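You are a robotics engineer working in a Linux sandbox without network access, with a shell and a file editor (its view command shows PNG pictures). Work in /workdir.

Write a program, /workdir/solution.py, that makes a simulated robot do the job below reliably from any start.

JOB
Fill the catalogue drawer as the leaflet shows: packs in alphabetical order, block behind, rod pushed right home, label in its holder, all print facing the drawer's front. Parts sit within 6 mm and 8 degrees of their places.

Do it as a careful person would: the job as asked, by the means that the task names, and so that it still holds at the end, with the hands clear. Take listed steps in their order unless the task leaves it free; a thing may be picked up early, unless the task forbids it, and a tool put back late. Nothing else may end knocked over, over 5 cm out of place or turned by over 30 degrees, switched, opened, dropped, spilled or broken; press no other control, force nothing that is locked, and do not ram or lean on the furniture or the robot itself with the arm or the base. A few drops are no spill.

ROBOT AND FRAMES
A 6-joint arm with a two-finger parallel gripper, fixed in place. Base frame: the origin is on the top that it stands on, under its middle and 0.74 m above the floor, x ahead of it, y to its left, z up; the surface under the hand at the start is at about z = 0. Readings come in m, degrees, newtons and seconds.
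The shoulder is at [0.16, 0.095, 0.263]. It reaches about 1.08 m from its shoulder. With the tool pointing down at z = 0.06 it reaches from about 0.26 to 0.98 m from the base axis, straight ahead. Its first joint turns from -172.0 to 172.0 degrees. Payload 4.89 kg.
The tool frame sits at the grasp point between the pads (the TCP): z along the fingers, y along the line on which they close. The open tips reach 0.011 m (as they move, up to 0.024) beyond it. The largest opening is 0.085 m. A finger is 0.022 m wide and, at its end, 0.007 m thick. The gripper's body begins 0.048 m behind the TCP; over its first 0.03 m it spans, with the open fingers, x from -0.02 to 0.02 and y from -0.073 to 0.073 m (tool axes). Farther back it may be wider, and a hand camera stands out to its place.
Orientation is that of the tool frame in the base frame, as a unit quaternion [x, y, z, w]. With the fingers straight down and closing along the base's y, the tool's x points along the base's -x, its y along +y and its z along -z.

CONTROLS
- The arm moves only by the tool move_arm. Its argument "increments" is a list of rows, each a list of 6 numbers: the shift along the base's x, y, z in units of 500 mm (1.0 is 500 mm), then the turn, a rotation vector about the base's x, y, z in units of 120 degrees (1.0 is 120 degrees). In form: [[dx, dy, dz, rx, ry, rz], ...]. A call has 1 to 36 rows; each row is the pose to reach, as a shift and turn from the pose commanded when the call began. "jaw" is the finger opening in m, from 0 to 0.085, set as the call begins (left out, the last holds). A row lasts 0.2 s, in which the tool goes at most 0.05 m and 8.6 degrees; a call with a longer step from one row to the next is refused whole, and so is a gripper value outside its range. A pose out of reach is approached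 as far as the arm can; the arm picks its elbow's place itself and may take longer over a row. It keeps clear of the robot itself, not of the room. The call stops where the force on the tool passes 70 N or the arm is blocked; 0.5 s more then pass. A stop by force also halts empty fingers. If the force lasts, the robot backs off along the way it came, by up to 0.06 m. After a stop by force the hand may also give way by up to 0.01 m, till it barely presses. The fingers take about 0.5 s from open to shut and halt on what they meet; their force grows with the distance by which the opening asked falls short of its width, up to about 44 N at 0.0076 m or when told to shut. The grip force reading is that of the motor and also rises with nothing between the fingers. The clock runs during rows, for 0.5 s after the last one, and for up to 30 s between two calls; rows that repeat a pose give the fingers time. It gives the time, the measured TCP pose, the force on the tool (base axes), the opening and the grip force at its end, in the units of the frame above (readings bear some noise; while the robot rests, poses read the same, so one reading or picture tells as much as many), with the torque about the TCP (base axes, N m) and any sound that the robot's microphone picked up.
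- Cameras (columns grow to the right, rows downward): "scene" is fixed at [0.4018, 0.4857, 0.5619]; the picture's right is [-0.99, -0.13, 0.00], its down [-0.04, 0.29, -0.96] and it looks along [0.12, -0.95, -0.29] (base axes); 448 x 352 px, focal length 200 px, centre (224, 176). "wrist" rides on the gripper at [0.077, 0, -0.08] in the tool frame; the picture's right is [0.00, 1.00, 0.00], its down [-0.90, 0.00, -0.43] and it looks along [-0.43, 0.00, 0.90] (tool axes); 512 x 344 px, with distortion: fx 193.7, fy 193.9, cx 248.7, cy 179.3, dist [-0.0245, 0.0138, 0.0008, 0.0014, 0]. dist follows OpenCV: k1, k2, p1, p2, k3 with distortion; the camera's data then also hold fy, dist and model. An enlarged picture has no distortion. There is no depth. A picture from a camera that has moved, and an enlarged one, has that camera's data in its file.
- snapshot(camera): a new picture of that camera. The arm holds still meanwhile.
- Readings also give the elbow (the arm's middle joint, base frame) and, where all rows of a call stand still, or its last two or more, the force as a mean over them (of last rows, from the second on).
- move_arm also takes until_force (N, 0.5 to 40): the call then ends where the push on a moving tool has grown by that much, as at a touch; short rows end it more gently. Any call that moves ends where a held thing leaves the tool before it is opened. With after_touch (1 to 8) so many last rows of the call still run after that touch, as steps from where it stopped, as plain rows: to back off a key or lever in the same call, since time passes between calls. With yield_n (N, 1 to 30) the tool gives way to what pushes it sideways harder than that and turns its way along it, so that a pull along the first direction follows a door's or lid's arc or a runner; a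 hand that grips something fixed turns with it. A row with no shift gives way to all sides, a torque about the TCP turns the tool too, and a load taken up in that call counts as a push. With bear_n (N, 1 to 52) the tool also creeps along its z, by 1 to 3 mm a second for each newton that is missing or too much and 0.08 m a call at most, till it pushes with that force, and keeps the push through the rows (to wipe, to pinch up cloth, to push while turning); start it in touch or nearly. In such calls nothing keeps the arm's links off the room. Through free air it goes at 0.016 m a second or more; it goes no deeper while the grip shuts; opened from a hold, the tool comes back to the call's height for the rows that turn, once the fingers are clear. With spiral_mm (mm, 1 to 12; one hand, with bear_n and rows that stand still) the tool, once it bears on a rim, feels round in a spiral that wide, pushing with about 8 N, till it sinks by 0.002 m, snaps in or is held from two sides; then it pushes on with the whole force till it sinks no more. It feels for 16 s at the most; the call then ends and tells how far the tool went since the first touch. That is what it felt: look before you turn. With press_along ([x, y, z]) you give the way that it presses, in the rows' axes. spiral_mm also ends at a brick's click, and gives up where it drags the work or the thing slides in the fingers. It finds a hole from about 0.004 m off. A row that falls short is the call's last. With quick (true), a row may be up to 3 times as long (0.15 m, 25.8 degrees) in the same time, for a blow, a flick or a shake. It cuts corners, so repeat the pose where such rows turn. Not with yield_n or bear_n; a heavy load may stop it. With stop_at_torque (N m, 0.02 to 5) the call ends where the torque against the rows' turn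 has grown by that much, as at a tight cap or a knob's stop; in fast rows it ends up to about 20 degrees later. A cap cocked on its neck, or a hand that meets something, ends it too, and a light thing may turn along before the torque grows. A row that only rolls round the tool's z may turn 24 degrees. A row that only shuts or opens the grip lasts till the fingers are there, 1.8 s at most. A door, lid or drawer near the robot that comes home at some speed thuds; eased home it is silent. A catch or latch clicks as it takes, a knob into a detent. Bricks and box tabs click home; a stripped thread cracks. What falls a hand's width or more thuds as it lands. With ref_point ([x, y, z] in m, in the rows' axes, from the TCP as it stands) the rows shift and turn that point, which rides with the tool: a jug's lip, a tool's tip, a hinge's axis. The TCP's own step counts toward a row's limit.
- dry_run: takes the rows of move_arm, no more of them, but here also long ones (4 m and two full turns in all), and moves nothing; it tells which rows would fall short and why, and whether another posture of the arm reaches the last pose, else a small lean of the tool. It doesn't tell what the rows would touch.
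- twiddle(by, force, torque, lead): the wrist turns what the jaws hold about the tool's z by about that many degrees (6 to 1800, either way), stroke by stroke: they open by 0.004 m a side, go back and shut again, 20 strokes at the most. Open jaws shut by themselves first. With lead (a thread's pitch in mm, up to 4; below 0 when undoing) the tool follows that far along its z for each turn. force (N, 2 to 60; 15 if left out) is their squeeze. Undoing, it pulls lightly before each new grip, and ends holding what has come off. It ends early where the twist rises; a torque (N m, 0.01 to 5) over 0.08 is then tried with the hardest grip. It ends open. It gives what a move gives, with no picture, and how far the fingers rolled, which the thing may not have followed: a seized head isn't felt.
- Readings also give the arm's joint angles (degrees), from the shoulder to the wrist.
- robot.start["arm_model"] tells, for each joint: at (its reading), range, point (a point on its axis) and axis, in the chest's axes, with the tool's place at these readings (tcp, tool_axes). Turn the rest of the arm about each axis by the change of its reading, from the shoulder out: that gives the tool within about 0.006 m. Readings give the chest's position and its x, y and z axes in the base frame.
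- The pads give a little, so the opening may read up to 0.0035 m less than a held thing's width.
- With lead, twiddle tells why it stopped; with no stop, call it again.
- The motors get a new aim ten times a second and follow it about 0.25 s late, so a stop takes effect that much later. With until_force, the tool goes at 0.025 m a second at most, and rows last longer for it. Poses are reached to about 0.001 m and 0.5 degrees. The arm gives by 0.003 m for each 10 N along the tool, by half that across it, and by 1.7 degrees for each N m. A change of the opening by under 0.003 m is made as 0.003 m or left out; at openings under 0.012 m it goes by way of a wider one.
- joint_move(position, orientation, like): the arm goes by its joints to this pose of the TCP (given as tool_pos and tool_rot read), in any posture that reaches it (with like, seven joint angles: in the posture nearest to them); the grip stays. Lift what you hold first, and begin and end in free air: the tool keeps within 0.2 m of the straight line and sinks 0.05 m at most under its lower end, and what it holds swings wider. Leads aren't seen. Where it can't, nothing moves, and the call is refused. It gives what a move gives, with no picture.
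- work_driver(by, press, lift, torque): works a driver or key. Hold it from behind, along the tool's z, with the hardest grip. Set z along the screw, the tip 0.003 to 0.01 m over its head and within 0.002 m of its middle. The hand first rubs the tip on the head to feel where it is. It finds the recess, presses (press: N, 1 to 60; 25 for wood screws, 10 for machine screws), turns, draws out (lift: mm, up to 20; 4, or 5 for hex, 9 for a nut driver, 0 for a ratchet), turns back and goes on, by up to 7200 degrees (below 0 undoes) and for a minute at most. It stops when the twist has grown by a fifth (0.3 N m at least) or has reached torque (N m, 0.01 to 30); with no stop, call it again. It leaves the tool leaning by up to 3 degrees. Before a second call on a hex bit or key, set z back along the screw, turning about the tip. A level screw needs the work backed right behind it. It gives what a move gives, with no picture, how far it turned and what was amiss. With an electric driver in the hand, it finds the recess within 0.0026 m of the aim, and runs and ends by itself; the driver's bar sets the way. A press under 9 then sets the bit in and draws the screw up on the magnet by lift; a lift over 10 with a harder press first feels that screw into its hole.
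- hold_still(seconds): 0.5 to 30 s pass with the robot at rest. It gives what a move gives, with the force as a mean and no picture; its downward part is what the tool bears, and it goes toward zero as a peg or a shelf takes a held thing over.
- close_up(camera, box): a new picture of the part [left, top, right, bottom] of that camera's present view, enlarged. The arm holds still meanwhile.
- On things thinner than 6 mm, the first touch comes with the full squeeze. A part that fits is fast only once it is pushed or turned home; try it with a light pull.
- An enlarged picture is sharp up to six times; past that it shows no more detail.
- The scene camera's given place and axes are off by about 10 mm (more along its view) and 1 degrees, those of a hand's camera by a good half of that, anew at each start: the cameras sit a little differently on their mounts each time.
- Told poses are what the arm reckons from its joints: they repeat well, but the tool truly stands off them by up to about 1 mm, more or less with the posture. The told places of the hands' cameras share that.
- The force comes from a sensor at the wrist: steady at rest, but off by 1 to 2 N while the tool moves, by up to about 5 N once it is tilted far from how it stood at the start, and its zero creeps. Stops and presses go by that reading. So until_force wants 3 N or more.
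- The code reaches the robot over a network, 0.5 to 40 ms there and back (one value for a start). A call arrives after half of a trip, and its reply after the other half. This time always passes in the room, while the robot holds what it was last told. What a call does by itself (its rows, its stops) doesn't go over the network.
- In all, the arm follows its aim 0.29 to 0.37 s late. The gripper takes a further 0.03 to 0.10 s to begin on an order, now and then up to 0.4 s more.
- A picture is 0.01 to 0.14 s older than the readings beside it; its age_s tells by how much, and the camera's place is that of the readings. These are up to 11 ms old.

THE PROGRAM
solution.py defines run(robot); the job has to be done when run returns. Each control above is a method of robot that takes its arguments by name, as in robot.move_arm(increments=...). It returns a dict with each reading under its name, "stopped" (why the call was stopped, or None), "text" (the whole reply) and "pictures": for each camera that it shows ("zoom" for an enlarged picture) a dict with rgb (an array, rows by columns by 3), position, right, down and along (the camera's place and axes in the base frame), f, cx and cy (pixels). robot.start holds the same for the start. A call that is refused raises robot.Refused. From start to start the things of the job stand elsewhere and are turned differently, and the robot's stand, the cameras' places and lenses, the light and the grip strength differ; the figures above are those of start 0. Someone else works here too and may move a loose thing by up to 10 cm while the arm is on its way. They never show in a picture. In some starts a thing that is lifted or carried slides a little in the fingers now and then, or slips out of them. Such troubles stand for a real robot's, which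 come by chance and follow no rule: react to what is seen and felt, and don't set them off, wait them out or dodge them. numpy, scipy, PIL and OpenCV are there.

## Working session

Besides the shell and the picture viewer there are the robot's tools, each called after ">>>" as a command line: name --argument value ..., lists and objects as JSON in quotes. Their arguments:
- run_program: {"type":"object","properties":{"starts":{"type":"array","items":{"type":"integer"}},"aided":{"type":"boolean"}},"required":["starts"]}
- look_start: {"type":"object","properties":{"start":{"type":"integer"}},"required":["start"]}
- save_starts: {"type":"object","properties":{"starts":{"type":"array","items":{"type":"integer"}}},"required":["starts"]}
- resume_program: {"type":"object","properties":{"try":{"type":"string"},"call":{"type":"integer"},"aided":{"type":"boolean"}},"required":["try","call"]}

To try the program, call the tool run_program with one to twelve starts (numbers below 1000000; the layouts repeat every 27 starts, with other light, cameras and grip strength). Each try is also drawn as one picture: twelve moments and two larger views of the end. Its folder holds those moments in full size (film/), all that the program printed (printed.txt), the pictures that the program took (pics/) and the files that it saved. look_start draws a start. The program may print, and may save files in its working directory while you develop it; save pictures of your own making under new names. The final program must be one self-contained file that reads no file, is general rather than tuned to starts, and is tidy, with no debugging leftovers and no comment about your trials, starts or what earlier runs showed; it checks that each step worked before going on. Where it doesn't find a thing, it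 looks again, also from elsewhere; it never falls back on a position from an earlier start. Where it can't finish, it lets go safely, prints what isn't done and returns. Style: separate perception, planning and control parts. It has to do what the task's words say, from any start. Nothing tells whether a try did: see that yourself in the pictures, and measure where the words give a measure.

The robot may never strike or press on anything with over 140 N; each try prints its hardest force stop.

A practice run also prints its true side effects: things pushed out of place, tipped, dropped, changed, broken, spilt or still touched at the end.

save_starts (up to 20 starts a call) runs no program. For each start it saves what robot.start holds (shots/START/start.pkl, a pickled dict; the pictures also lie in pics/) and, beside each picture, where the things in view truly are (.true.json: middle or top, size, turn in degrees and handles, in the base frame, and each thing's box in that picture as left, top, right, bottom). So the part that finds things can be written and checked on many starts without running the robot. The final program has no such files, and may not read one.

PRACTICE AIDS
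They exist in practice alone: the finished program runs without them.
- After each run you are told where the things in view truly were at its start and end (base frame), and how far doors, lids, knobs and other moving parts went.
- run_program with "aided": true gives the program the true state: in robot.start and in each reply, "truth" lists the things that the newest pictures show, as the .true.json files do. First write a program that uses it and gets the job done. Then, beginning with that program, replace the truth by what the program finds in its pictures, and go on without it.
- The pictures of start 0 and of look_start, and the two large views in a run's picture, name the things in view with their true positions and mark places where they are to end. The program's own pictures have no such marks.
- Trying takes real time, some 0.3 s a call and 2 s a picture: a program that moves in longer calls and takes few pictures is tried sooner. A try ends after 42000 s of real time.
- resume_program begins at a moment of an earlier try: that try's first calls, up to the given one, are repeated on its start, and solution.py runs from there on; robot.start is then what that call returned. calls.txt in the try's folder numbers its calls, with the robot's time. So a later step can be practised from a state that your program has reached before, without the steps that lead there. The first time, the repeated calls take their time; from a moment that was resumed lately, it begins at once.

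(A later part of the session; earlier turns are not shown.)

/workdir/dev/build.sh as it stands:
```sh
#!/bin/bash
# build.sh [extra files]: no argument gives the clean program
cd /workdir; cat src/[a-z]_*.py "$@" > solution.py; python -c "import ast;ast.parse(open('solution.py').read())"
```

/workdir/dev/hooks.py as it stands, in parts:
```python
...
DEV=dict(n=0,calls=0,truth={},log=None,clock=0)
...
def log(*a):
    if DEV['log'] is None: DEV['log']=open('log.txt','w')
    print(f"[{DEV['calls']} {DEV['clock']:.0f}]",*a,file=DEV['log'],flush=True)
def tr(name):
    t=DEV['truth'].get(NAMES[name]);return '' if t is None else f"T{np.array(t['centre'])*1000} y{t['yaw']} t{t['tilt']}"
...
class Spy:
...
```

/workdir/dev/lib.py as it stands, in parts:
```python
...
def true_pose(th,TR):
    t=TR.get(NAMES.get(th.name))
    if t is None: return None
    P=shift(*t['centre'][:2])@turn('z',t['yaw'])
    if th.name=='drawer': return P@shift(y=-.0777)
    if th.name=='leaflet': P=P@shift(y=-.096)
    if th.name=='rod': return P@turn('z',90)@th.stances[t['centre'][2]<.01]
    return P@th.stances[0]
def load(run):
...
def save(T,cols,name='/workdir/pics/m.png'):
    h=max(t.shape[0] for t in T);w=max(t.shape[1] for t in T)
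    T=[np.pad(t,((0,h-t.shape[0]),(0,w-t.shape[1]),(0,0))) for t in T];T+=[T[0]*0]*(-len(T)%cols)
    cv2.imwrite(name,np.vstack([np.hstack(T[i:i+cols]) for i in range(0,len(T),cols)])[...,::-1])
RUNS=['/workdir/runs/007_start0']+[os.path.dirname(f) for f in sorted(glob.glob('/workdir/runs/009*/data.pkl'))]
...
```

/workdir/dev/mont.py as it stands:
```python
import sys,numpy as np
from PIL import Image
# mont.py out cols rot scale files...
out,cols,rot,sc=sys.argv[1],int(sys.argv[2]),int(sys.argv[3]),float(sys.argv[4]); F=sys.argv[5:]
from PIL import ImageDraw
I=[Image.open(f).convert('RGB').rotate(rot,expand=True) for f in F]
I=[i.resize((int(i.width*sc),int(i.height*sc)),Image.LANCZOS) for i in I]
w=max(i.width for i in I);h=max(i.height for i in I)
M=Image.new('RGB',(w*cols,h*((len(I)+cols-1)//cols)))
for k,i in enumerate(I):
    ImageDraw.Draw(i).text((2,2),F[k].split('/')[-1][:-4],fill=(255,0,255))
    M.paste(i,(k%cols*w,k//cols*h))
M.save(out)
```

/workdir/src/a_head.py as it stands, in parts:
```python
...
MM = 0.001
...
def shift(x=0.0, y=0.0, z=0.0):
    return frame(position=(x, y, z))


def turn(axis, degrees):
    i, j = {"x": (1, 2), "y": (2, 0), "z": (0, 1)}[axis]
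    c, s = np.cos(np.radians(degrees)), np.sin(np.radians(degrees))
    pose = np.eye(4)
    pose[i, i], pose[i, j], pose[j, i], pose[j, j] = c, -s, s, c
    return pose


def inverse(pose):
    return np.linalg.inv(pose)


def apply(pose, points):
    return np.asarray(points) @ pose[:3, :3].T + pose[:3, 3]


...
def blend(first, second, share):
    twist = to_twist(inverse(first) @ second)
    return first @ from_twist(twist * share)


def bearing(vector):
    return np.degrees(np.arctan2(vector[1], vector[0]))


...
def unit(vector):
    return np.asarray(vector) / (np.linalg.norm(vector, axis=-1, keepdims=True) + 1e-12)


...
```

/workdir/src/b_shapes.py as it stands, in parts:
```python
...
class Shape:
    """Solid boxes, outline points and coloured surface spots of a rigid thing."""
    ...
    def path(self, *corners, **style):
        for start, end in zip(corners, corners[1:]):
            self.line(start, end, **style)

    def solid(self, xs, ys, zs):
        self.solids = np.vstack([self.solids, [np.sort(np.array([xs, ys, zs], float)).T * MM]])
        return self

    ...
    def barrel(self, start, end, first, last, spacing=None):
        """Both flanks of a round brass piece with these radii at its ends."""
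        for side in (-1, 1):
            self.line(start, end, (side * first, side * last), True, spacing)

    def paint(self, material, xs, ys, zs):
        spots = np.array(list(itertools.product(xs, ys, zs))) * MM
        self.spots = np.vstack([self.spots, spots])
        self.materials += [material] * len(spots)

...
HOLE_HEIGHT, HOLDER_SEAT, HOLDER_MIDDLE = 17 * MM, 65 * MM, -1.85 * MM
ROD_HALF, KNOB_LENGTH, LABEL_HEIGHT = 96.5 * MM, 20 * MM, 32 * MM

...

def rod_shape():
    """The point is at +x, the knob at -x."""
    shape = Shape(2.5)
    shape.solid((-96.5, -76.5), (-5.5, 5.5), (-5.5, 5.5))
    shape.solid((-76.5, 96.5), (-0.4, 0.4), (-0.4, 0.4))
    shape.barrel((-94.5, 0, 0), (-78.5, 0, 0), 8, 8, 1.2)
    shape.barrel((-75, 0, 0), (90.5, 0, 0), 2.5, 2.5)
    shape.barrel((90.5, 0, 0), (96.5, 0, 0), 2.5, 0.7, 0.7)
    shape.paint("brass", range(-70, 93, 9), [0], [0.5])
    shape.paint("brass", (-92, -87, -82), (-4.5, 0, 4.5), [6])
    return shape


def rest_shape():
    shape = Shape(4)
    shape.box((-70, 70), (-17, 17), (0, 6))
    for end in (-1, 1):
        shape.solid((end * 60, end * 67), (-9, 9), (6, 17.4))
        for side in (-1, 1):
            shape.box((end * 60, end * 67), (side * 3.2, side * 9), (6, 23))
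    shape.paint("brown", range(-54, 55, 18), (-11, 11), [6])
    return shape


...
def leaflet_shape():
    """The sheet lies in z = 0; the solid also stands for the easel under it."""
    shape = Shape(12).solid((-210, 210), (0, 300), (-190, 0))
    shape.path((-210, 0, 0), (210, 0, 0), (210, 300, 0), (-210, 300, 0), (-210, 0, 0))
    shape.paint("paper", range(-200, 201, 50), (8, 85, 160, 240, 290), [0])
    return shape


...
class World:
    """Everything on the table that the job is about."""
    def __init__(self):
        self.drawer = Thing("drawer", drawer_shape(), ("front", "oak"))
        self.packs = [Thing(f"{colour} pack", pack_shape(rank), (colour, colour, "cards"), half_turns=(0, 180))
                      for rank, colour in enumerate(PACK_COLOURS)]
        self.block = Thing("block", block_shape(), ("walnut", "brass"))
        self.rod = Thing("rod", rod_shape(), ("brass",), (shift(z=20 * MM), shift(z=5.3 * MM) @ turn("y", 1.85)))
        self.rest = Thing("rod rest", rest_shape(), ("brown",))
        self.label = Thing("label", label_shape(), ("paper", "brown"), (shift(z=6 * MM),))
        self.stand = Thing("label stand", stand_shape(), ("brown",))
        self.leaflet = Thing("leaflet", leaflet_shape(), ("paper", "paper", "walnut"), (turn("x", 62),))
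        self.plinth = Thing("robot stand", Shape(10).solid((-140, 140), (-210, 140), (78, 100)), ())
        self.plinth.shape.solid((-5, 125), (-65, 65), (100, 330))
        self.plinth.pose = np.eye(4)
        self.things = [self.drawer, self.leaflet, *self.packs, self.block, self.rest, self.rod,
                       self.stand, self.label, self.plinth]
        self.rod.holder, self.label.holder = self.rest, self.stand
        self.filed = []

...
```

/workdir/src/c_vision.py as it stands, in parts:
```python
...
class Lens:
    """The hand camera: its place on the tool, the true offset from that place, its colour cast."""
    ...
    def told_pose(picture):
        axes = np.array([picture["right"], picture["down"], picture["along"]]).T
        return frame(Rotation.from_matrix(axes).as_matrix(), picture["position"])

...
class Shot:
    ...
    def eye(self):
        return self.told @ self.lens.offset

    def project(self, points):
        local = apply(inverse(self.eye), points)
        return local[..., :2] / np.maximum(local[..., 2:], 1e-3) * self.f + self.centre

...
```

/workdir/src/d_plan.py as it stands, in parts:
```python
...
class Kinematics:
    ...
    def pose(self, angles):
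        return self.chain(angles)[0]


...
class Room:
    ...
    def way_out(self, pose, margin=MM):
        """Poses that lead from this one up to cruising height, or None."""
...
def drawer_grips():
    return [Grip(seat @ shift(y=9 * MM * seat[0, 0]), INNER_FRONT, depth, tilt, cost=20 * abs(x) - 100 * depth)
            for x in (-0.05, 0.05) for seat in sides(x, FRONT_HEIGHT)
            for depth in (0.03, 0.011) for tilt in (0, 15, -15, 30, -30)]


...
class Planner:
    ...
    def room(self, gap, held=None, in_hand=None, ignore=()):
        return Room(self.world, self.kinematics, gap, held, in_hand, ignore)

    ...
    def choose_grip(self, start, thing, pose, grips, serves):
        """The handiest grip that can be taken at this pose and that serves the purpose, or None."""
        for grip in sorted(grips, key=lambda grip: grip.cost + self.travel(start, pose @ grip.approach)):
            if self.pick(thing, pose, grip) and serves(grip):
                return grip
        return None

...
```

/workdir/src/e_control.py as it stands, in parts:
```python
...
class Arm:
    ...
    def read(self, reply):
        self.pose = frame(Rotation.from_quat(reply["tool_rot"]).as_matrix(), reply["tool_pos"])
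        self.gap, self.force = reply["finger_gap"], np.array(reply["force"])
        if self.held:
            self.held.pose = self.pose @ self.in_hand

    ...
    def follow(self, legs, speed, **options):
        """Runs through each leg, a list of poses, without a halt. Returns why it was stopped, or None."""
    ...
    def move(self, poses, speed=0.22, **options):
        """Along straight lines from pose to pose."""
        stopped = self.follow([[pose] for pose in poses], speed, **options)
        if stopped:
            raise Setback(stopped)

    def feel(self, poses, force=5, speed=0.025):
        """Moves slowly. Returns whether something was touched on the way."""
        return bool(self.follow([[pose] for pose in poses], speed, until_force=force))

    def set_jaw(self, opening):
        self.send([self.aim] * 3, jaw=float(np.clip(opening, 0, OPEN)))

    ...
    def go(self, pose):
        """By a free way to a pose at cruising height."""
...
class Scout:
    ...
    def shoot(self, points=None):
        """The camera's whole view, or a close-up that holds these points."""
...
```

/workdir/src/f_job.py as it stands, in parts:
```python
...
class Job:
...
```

View /workdir/pics/m.png

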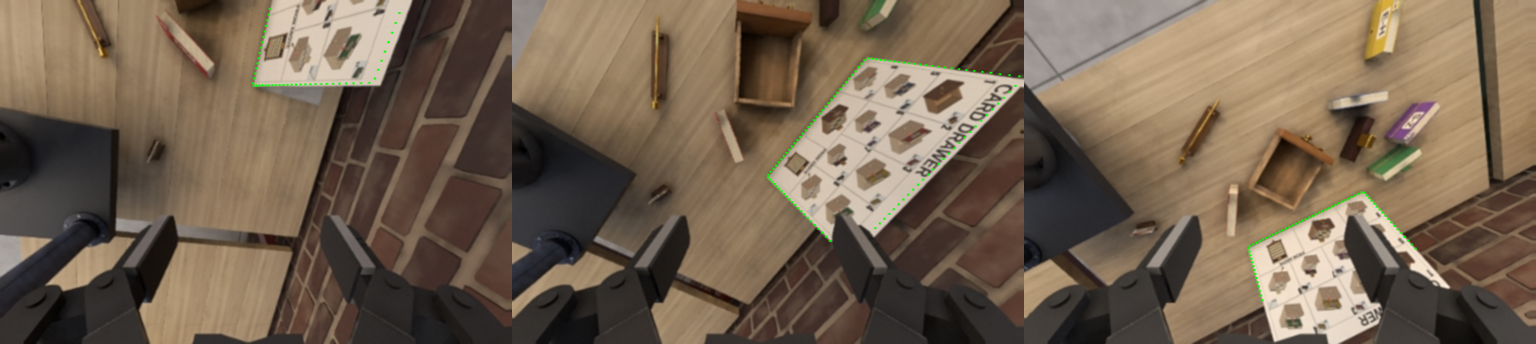

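>>> run_program --starts '[2,21]' --aided true

```text
start 2: the program crashed; ended at 219 s after 102 calls; force stops 0; side effects: file pack is still touched; picture: runs/014_start2/film.png
truly, at the start (base frame, m): oak catalogue drawer middle [0.547, -0.306, 0.048], turned 124.0 degrees; red card pack middle [0.351, -0.339, 0.046], turned -123.0 degrees; yellow card pack middle [0.898, -0.101, 0.046], turned -121.0 degrees; green card pack middle [0.833, -0.442, 0.046], turned 10.0 degrees; blue card pack middle [0.782, -0.228, 0.046], turned 163.0 degrees; purple card pack middle [0.913, -0.356, 0.046], turned -155.0 degrees; follower block middle [0.755, -0.328, 0.048], turned -137.0 degrees; brass card rod middle [0.38, -0.117, 0.02], turned -62.0 degrees; drawer label middle [0.106, -0.279, 0.022], turned 162.0 degrees; rod rest middle [0.379, -0.118, 0.012], turned -152.0 degrees
truly, at the end (base frame, m): oak catalogue drawer middle [0.547, -0.306, 0.048], turned 124.0 degrees; red card pack middle [0.584, -0.28, 0.052], turned 123.0 degrees; yellow card pack middle [0.564, -0.293, 0.052], turned 123.0 degrees; green card pack middle [0.543, -0.307, 0.052], turned 123.0 degrees; blue card pack middle [0.507, -0.326, 0.099], turned 126.0 degrees; purple card pack middle [0.913, -0.356, 0.046], turned -155.0 degrees; follower block middle [0.755, -0.328, 0.048], turned -137.0 degrees; drawer label middle [0.106, -0.279, 0.022], turned 162.0 degrees; catalogue leaflet middle [0.524, -0.601, 0.133], turned 178.0 degrees; slotted label stand middle [0.106, -0.279, 0.007], turned 162.0 degrees
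Traceback (most recent call last):
  File "solution.py", line 1671, in run
    try: _run(Spy(robot))
         ~~~~^^^^^^^^^^^^
  File "solution.py", line 1613, in run
    Job(robot).run()
    ~~~~~~~~~~~~~~^^
  File "solution.py", line 1605, in run
    self.stand_in_drawer(pack, pack_grips(), pack_course(rank), slot(rank))
    ~~~~~~~~~~~~~~~~~~~~^^^^^^^^^^^^^^^^^^^^^^^^^^^^^^^^^^^^^^^^^^^^^^^^^^^
  File "solution.py", line 1544, in stand_in_drawer
    raise Setback(f"the {thing.name} met something on its way in")
<run_path>.Setback: the blue pack met something on its way in

start 21: the program crashed; ended at 341 s after 155 calls; force stops 0; side effects: file rod is still touched; picture: runs/014_start21/film.png
truly, at the start (base frame, m): oak catalogue drawer middle [0.559, -0.244, 0.048], turned -32.0 degrees; red card pack middle [0.232, -0.483, 0.046], turned -168.0 degrees; yellow card pack middle [0.863, -0.209, 0.046], turned -154.0 degrees; green card pack middle [0.789, -0.383, 0.046], turned 176.0 degrees; blue card pack middle [0.737, -0.131, 0.046], turned -58.0 degrees; purple card pack middle [0.929, -0.386, 0.046], turned 154.0 degrees; follower block middle [0.801, -0.297, 0.048], turned 178.0 degrees; brass card rod middle [0.236, -0.271, 0.005], turned -115.0 degrees; drawer label middle [0.157, -0.4, 0.022], turned -177.0 degrees
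truly, at the end (base frame, m): oak catalogue drawer middle [0.559, -0.244, 0.048], turned -32.0 degrees; green card pack middle [0.56, -0.241, 0.052], turned -32.0 degrees; blue card pack middle [0.572, -0.221, 0.052], turned -32.0 degrees; purple card pack middle [0.586, -0.2, 0.052], turned -32.0 degrees; follower block middle [0.599, -0.177, 0.054], turned -32.0 degrees; brass card rod middle [0.452, -0.415, 0.129], turned -32.0 degrees; drawer label middle [0.157, -0.4, 0.022], turned -177.0 degrees; catalogue leaflet middle [0.586, -0.585, 0.133], turned -172.0 degrees; slotted label stand middle [0.157, -0.4, 0.007], turned -177.0 degrees; rod rest middle [0.25, -0.18, 0.012], turned 180.0 degrees
Traceback (most recent call last):
  File "solution.py", line 1671, in run
    try: _run(Spy(robot))
         ~~~~^^^^^^^^^^^^
  File "solution.py", line 1613, in run
    Job(robot).run()
    ~~~~~~~~~~~~~~^^
  File "solution.py", line 1607, in run
    self.thread_rod()
    ~~~~~~~~~~~~~~~^^
  File "solution.py", line 1555, in thread_rod
    if arm.feel(self.bring(rod, rod_grips(), course)[:2]):
                ~~~~~~~~~~^^^^^^^^^^^^^^^^^^^^^^^^^^
  File "solution.py", line 1516, in bring
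    return self.line_up(course)
           ~~~~~~~~~~~~^^^^^^^^
  File "solution.py", line 1522, in line_up
    raise Setback("the drawer has been moved")
<run_path>.Setback: the drawer has been moved
```

```bash
cd /workdir; for k in 2 21; do grep -A40 'gripped block' runs/014_start$k/log.txt; done
```

```text
[134 293] gripped block 0.0179 [0.4 0.3 0.1]
[137 302] hand block [ 0.94 -0.3   0.11 -0.24 -0.81  0.01] gap 0.0179 F [ 0.5 -0.1 -1.5] [ 601.83 -173.    169.5 ] T[ 602. -173.  170.] y-32.0 t0
[138 302] accept drawer [0.64] [ 558.2  -243.86   48.32] -31.8 T[ 559. -244.   48.] y-32.0 t0
[139 310] placed [ 0.1 -0.1 -1.1] (np.float64(0.00010151991699168343), np.float64(0.26598591712295827))
[144 317] accept drawer [0.55] [ 558.39 -243.61   48.34] -31.9 T[ 559. -244.   48.] y-32.0 t0
[145 317] in_drawer block 0.57 [ 0.92  1.86  3.85  0.    0.   -0.08] T[ 599. -177.   54.] y-32.0 t0 T[ 559. -244.   48.] y-32.0 t0
[148 324] accept rod [0.53] [ 233.57 -268.54    5.28] -25.9 T[ 236. -271.    5.] y-115.0 t2
[151 334] gripped rod 0.0048 [ 0.  -0.1  0.1]
[154 341] hand rod [ -5.14   0.3  -11.08  -0.03   5.48  -0.69] gap 0.0048 F [-0.3 -0.4 -0.4] [ 447.3  -421.15  118.21] T[ 452. -415.  129.] y-32.0 t0
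[155 341] REJECT drawer [0.26] [ 559.19 -244.11   48.34] -31.9 T[ 559. -244.   48.] y-32.0 t0
[155 341] SETBACK the drawer has been moved
[155 341] END real 237 cpu 25
```

```bash
cd /workdir && tail -9 runs/014_start2/log.txt; grep rod runs/014_start21/log.txt | head -4; python dev/mont.py pics/m.png 3 0 .62 runs/014_start2/v{100*,101*} runs/014_start21/v{03*rod.jpg,148*,154*,155*}
```

```text
[91 196] accept drawer [0.56] [ 545.93 -306.9    48.91] 123.7 T[ 547. -306.   48.] y124.0 t0
[92 196] in_drawer green pack 0.84 [ 2.23  0.54  2.64  0.   -0.   -0.61] T[ 543. -307.   52.] y123.0 t0 T[ 547. -306.   48.] y124.0 t0
[94 200] accept blue pack [0.6  0.48] [ 781.55 -228.54   45.98] 163.3 T[ 782. -228.   46.] y163.0 t0
[97 208] gripped blue pack 0.0237 [0.2 0.5 0.2]
[100 214] hand blue pack [-9.98  0.27 -1.46 -0.03  6.95 -0.45] gap 0.0237 F [ 0.6  0.8 -2. ] [ 510.45 -335.29  167.2 ] T[ 508. -331.  169.] y124.0 t12
[101 214] accept drawer [0.56] [ 545.73 -306.39   48.7 ] 123.7 T[ 547. -306.   48.] y124.0 t0
[102 219] STOP stopped in row 21: the force on the tool changed by as much as was asked; the commanded pose now lies on the row's line, as far along as the tool got [0.8, 1.3, -1.6] [0.5026, -0.3363, 0.1387] 0.0237
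[102 219] SETBACK the blue pack met something on its way in
[102 219] END real 159 cpu 22
[28 55] accept rod rest [0.5  0.5  0.14 0.14] [ 250.38 -179.84   11.48] -0.3 T[ 250. -180.   12.] y180.0 t0
[30 59] REJECT rod [0.13 0.07 0.05 0.05 0.04] [ 229.46 -196.96    5.3 ] -179.9 T[ 236. -271.    5.] y-115.0 t2
[32 61] accept rod [0.61 0.45 0.43 0.36 0.06] [ 236.24 -269.93    5.29] -25.6 T[ 236. -271.    5.] y-115.0 t2
[148 324] accept rod [0.53] [ 233.57 -268.54    5.28] -25.9 T[ 236. -271.    5.] y-115.0 t2
```

View /workdir/pics/m.png

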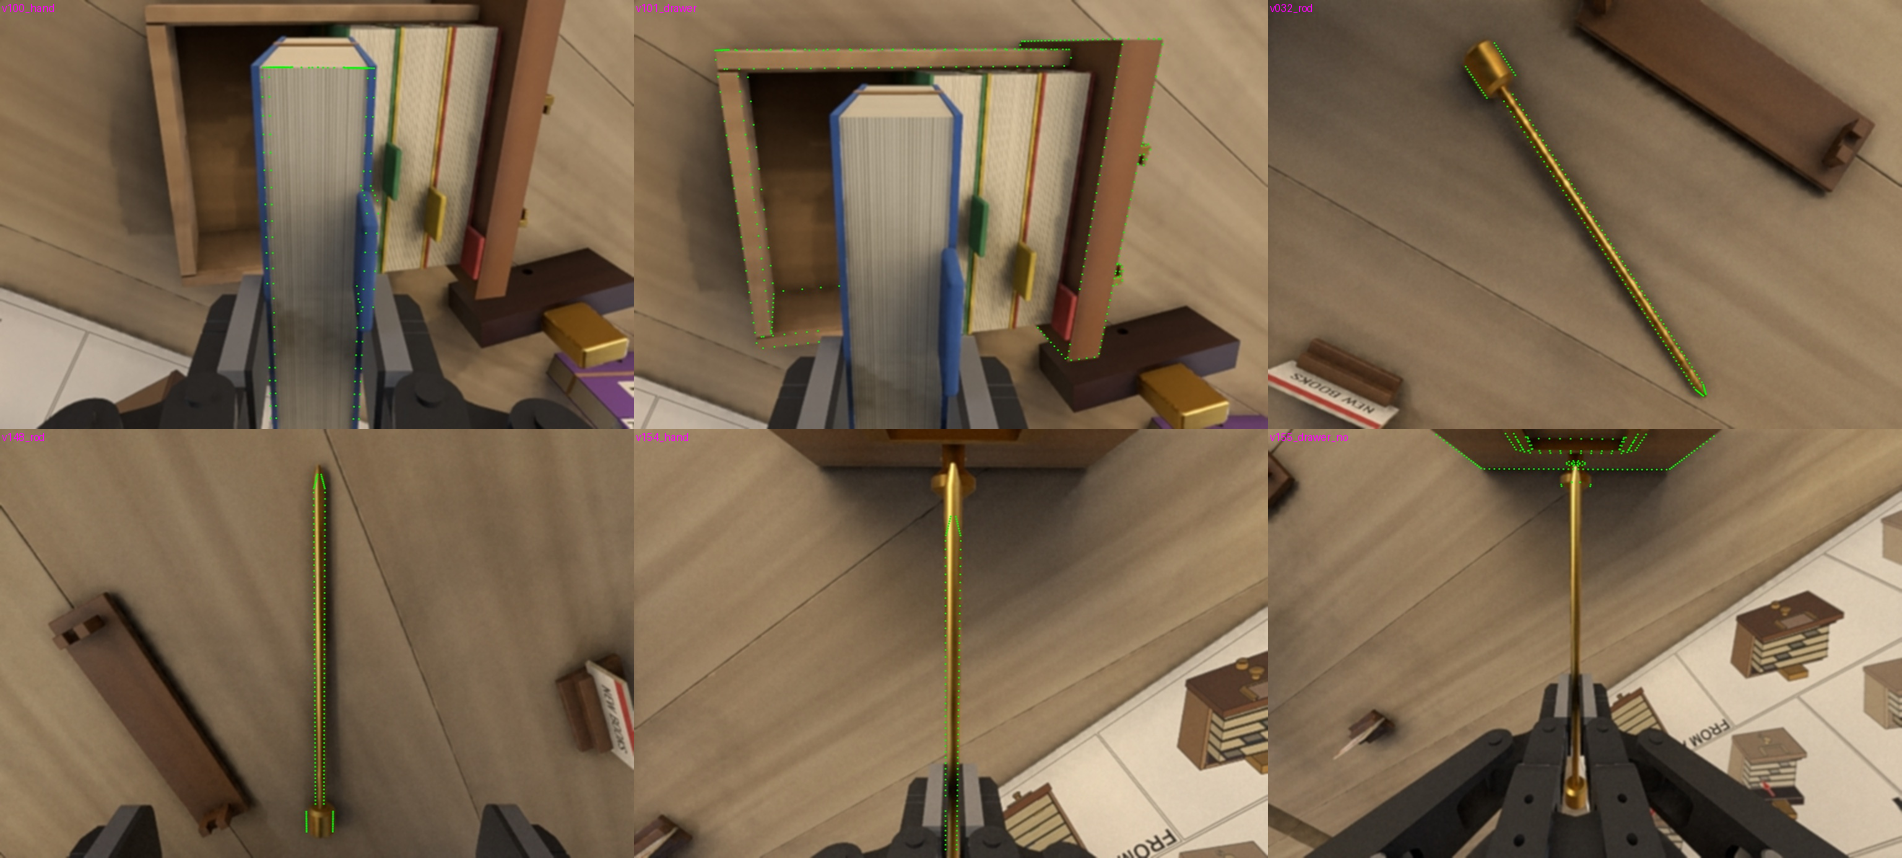

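```bash
cd /workdir && cat > /tmp/a.py <<'E'
exec(open('/workdir/dev/lib.py').read())
OFF=pickle.load(open('/workdir/dev/off.pkl','rb'));T=[]
def strip(s,P):
    e=apply(inverse(P),s.eye[:3,3]);n=unit(np.cross([1,0,0],e))
    X,Y=np.meshgrid(np.r_[np.arange(-102,-66,.1),np.arange(78,102,.1)],np.arange(-11,11,.1))
    im=cv2.remap(s.rgb,np.float32(s.project(apply(P,(X[...,None]*[1,0,0]+Y[...,None]*n)*MM))),None,cv2.INTER_CUBIC)
    im=np.uint8(255*(im.clip(0,255)/255)**.7)
    for x in(-96.5,-76.5,90.5,96.5): im[::6,np.abs(X[0]-x).argmin()]=(0,255,0)
    for y in(-8,8,-2.5,2.5): im[np.abs(Y[:,0]-y).argmin(),::6]=(0,255,0)
    return im
for run in RUNS:
    lens,S,TR=load(run);W=World();lens.offset=OFF[run]
    T+=[strip(s,true_pose(W.rod,TR)) for s in S if s.tag=='zoom brass card rod']
save(T,3)
E
python /tmp/a.py
```

```text
(no output)
```

View /workdir/pics/m.png

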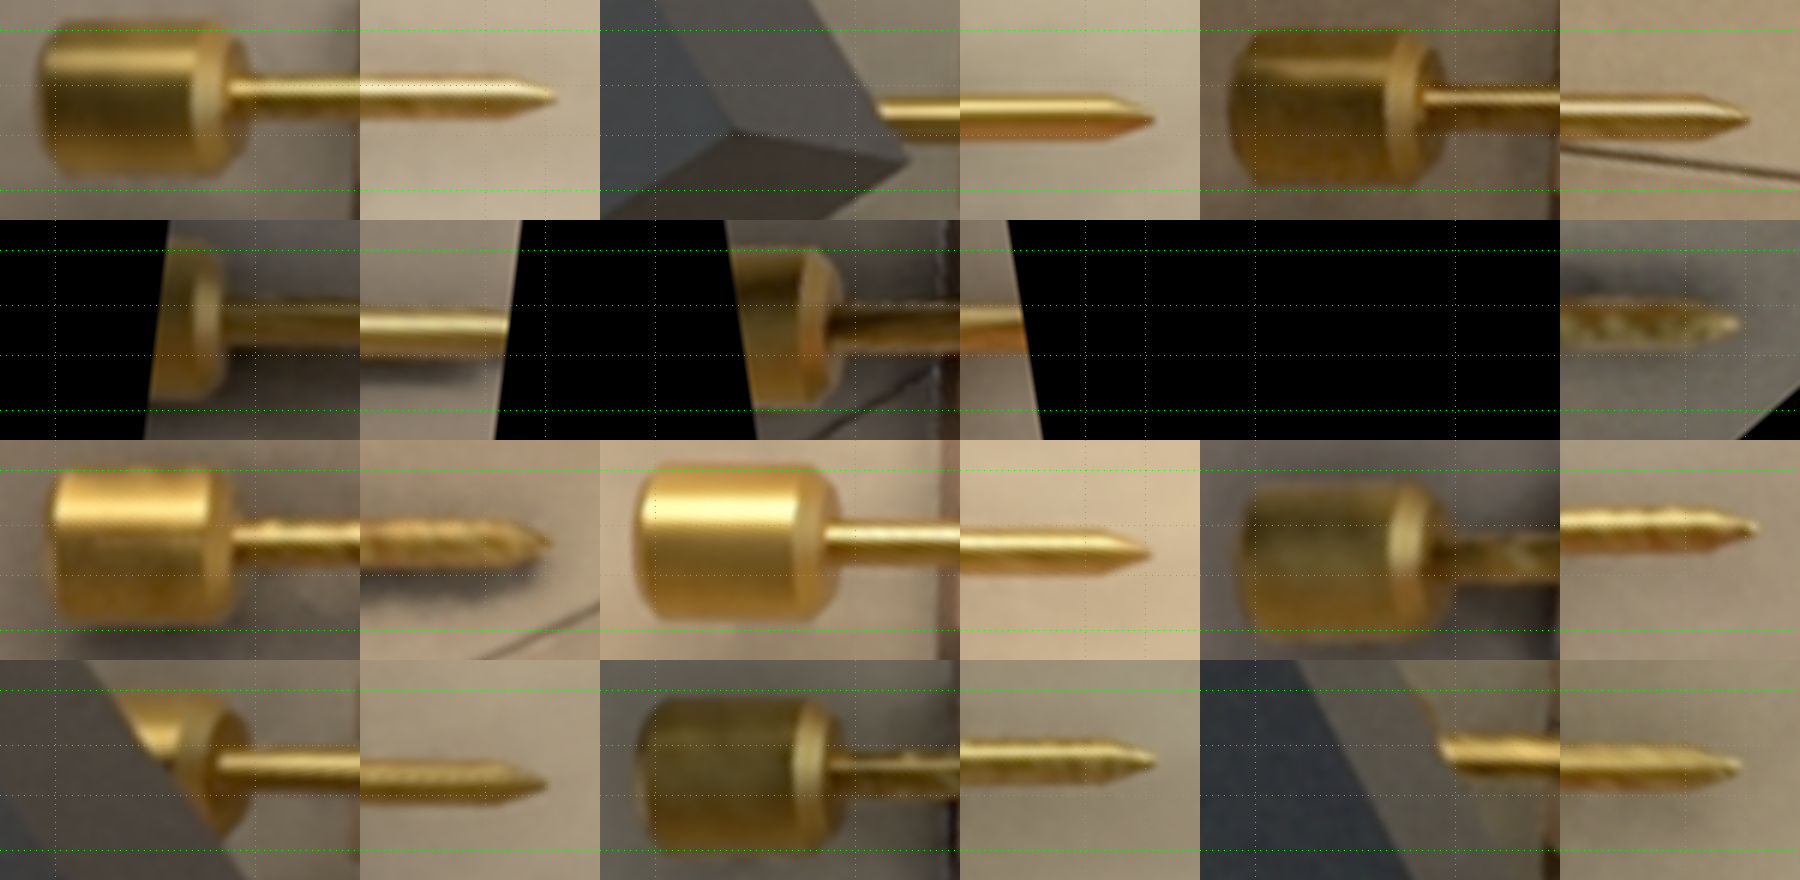

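```bash
cd /workdir && python - <<'E'
s=open('src/b_shapes.py').read()
a=s.index('def rod_shape');b=s.index('def rest_shape')
s=s[:a]+'''def rod_shape():
    """The point is at +x, the knob at -x."""
    shape = Shape(2.5)
    shape.solid((-95, -81), (-5.5, 5.5), (-5.5, 5.5))
    shape.solid((-97, -79), (-4, 4), (-4, 4))
    shape.solid((-79, 96.5), (-0.4, 0.4), (-0.4, 0.4))
    shape.barrel((-95, 0, 0), (-81, 0, 0), 8, 8, 1.2)
    shape.barrel((-76, 0, 0), (91, 0, 0), 2.5, 2.5)
    shape.barrel((91, 0, 0), (97, 0, 0), 2.5, 0.7, 0.7)
    for x in (-97, -79):
        shape.path(*[(x, 6.1 * np.cos(a), 6.1 * np.sin(a)) for a in np.linspace(0, 2 * np.pi, 25)], glossy=True)
    shape.paint("brass", range(-70, 93, 9), [0], [0.5])
    shape.paint("brass", (-93, -88, -83), (-4.5, 0, 4.5), [6])
    return shape


'''+s[b:]
s=s.replace('96.5 * MM, 20 * MM, 32 * MM','97 * MM, 18 * MM, 32 * MM').replace('turn("x", 62)','turn("x", 60)').replace('(0, 300), (-190, 0)','(0, 305), (-190, 0)').replace('(210, 300, 0), (-210, 300, 0)','(210, 305, 0), (-210, 305, 0)')
open('src/b_shapes.py','w').write(s)
E
cat > dev/x_resume.py <<'E'
def resumed(robot,run,pk,filed):
    robot=Spy(robot);k=int(run.split('start')[1])
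    d=pickle.load(open(f'/workdir/runs/{run}/s{pk:03d}.pkl','rb'));import glob
    first=pickle.load(open(sorted(glob.glob(f'/workdir/runs/{run}/s*.pkl'))[0],'rb'))
    robot.start={**pickle.load(open(f'/workdir/shots/{k%27}/start.pkl','rb')),**robot.start,'pictures':{'wrist':first['pic']}}
    J=Job(robot);J.scout.lens.mounts=[inverse(first['tool'])@Lens.told_pose(first['pic'])];J.scout.lens.offset=d['offset'];J.scout.lens.table_tone=d['tone'];W=J.world
    for t in W.things: t.pose=d['poses'][t.name]
    W.filed=[*W.packs,W.block,W.rod,W.label][:filed]
    return J
E
cat > /tmp/x.py <<'E'
def run(robot):
    J=resumed(robot,'014_start21',148,6);W,P,A,S=J.world,J.planner,J.arm,J.scout;d=W.drawer
    g=P.choose_grip(A.aim,d,d.pose,[g for g in drawer_grips() if g.hold[0,3]>0 and g.cost>-1],lambda g:True)
    g=g or [g for g in drawer_grips() if g.hold[0,3]>0 and -.2<g.cost<0][0]
    e=P.room(g.opening,ignore=[d]).way_out(d.pose@g.approach,-.002)
    A.go(e[-1]);A.set_jaw(g.opening);A.feel(e[::-1]+[d.pose@g.approach]);A.set_jaw(0);log(A.gap,DEV['reply']['grasp_force'])
    c=shift(y=.085);p0=d.pose
    for a in(20,45,90,45,0):
        tgt=p0@c@turn('z',a);cur=d.pose@c
        A.follow([[blend(cur,tgt,t)@inverse(c)@g.hold for t in np.linspace(0,1,20)]],.025);d.pose=tgt@inverse(c)
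        r=DEV['reply'];robot.snapshot(camera='scene');S.shoot();log(a,A.gap,A.force,r['moment'],d.middle*1000,bearing(d.pose[:3,0]),tr('drawer'))
    A.set_jaw(g.opening);A.move(e,.08)
E
dev/build.sh dev/hooks.py dev/x_resume.py /tmp/x.py; sed -n 141,148p runs/014_start21/calls.txt
```

```text
141 313.3 s move_arm
142 314.9 s move_arm
143 316.7 s move_arm
144 316.7 s close_up
145 316.9 s close_up
146 320.5 s move_arm
147 323.9 s move_arm
148 323.9 s close_up
```

>>> resume_program --try "014_start21" --call 143 --aided true

```text
start 21: the program ran to its end; ended at 346 s after 21 calls; force stops 0; side effects: none; picture: runs/015_start21/film.png
truly, at the start (base frame, m): oak catalogue drawer middle [0.559, -0.244, 0.048], turned -32.0 degrees; red card pack middle [0.232, -0.483, 0.046], turned -168.0 degrees; yellow card pack middle [0.863, -0.209, 0.046], turned -154.0 degrees; green card pack middle [0.789, -0.383, 0.046], turned 176.0 degrees; blue card pack middle [0.737, -0.131, 0.046], turned -58.0 degrees; purple card pack middle [0.929, -0.386, 0.046], turned 154.0 degrees; follower block middle [0.801, -0.297, 0.048], turned 178.0 degrees; brass card rod middle [0.236, -0.271, 0.005], turned -115.0 degrees; drawer label middle [0.157, -0.4, 0.022], turned -177.0 degrees
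truly, at the end (base frame, m): oak catalogue drawer middle [0.557, -0.244, 0.048], turned -31.0 degrees; red card pack middle [0.532, -0.284, 0.052], turned -31.0 degrees; yellow card pack middle [0.544, -0.263, 0.052], turned -31.0 degrees; green card pack middle [0.558, -0.241, 0.052], turned -31.0 degrees; blue card pack middle [0.57, -0.22, 0.052], turned -31.0 degrees; purple card pack middle [0.584, -0.199, 0.052], turned -31.0 degrees; follower block middle [0.596, -0.175, 0.054], turned -31.0 degrees; brass card rod middle [0.236, -0.271, 0.005], turned -115.0 degrees; drawer label middle [0.157, -0.4, 0.022], turned -177.0 degrees; catalogue leaflet middle [0.586, -0.585, 0.133], turned -172.0 degrees; rod rest middle [0.25, -0.18, 0.012], turned 180.0 degrees; slotted label stand middle [0.157, -0.4, 0.007], turned -177.0 degrees
```

```bash
cd /workdir; cat runs/015*/log.txt
```

```text
[4 325] 0.0179 29.7
[6 328] 20 0.0179 [-0.1 -0.7  0.4] [0.11, 0.26, -0.4] [ 560.76 -244.57   48.34] -11.901650151376773 T[ 563. -244.   48.] y-13.0 t0
[8 330] 45 0.0179 [-1.  -1.   0.2] [0.1, 0.06, -0.44] [ 563.94 -244.53   48.35] 13.09839785013041 T[ 565. -243.   48.] y12.0 t0
[10 334] 90 0.0179 [-1.2 -0.6  0.2] [-0.08, 0.3, -0.48] [ 568.52 -241.26   48.36] 58.098361976310855 T[ 569. -240.   48.] y57.0 t0
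[12 338] 45 0.0179 [ 1.4 -0.4  0.1] [0.1, 0.02, 0.4] [ 563.94 -244.53   48.35] 13.09839785013041 T[ 563. -246.   48.] y14.0 t0
[14 343] 0 0.0179 [ 1.9 -0.7 -0.3] [0.04, 0.29, 0.3] [ 558.39 -243.61   48.34] -31.901700675340678 T[ 557. -244.   48.] y-31.0 t0
```

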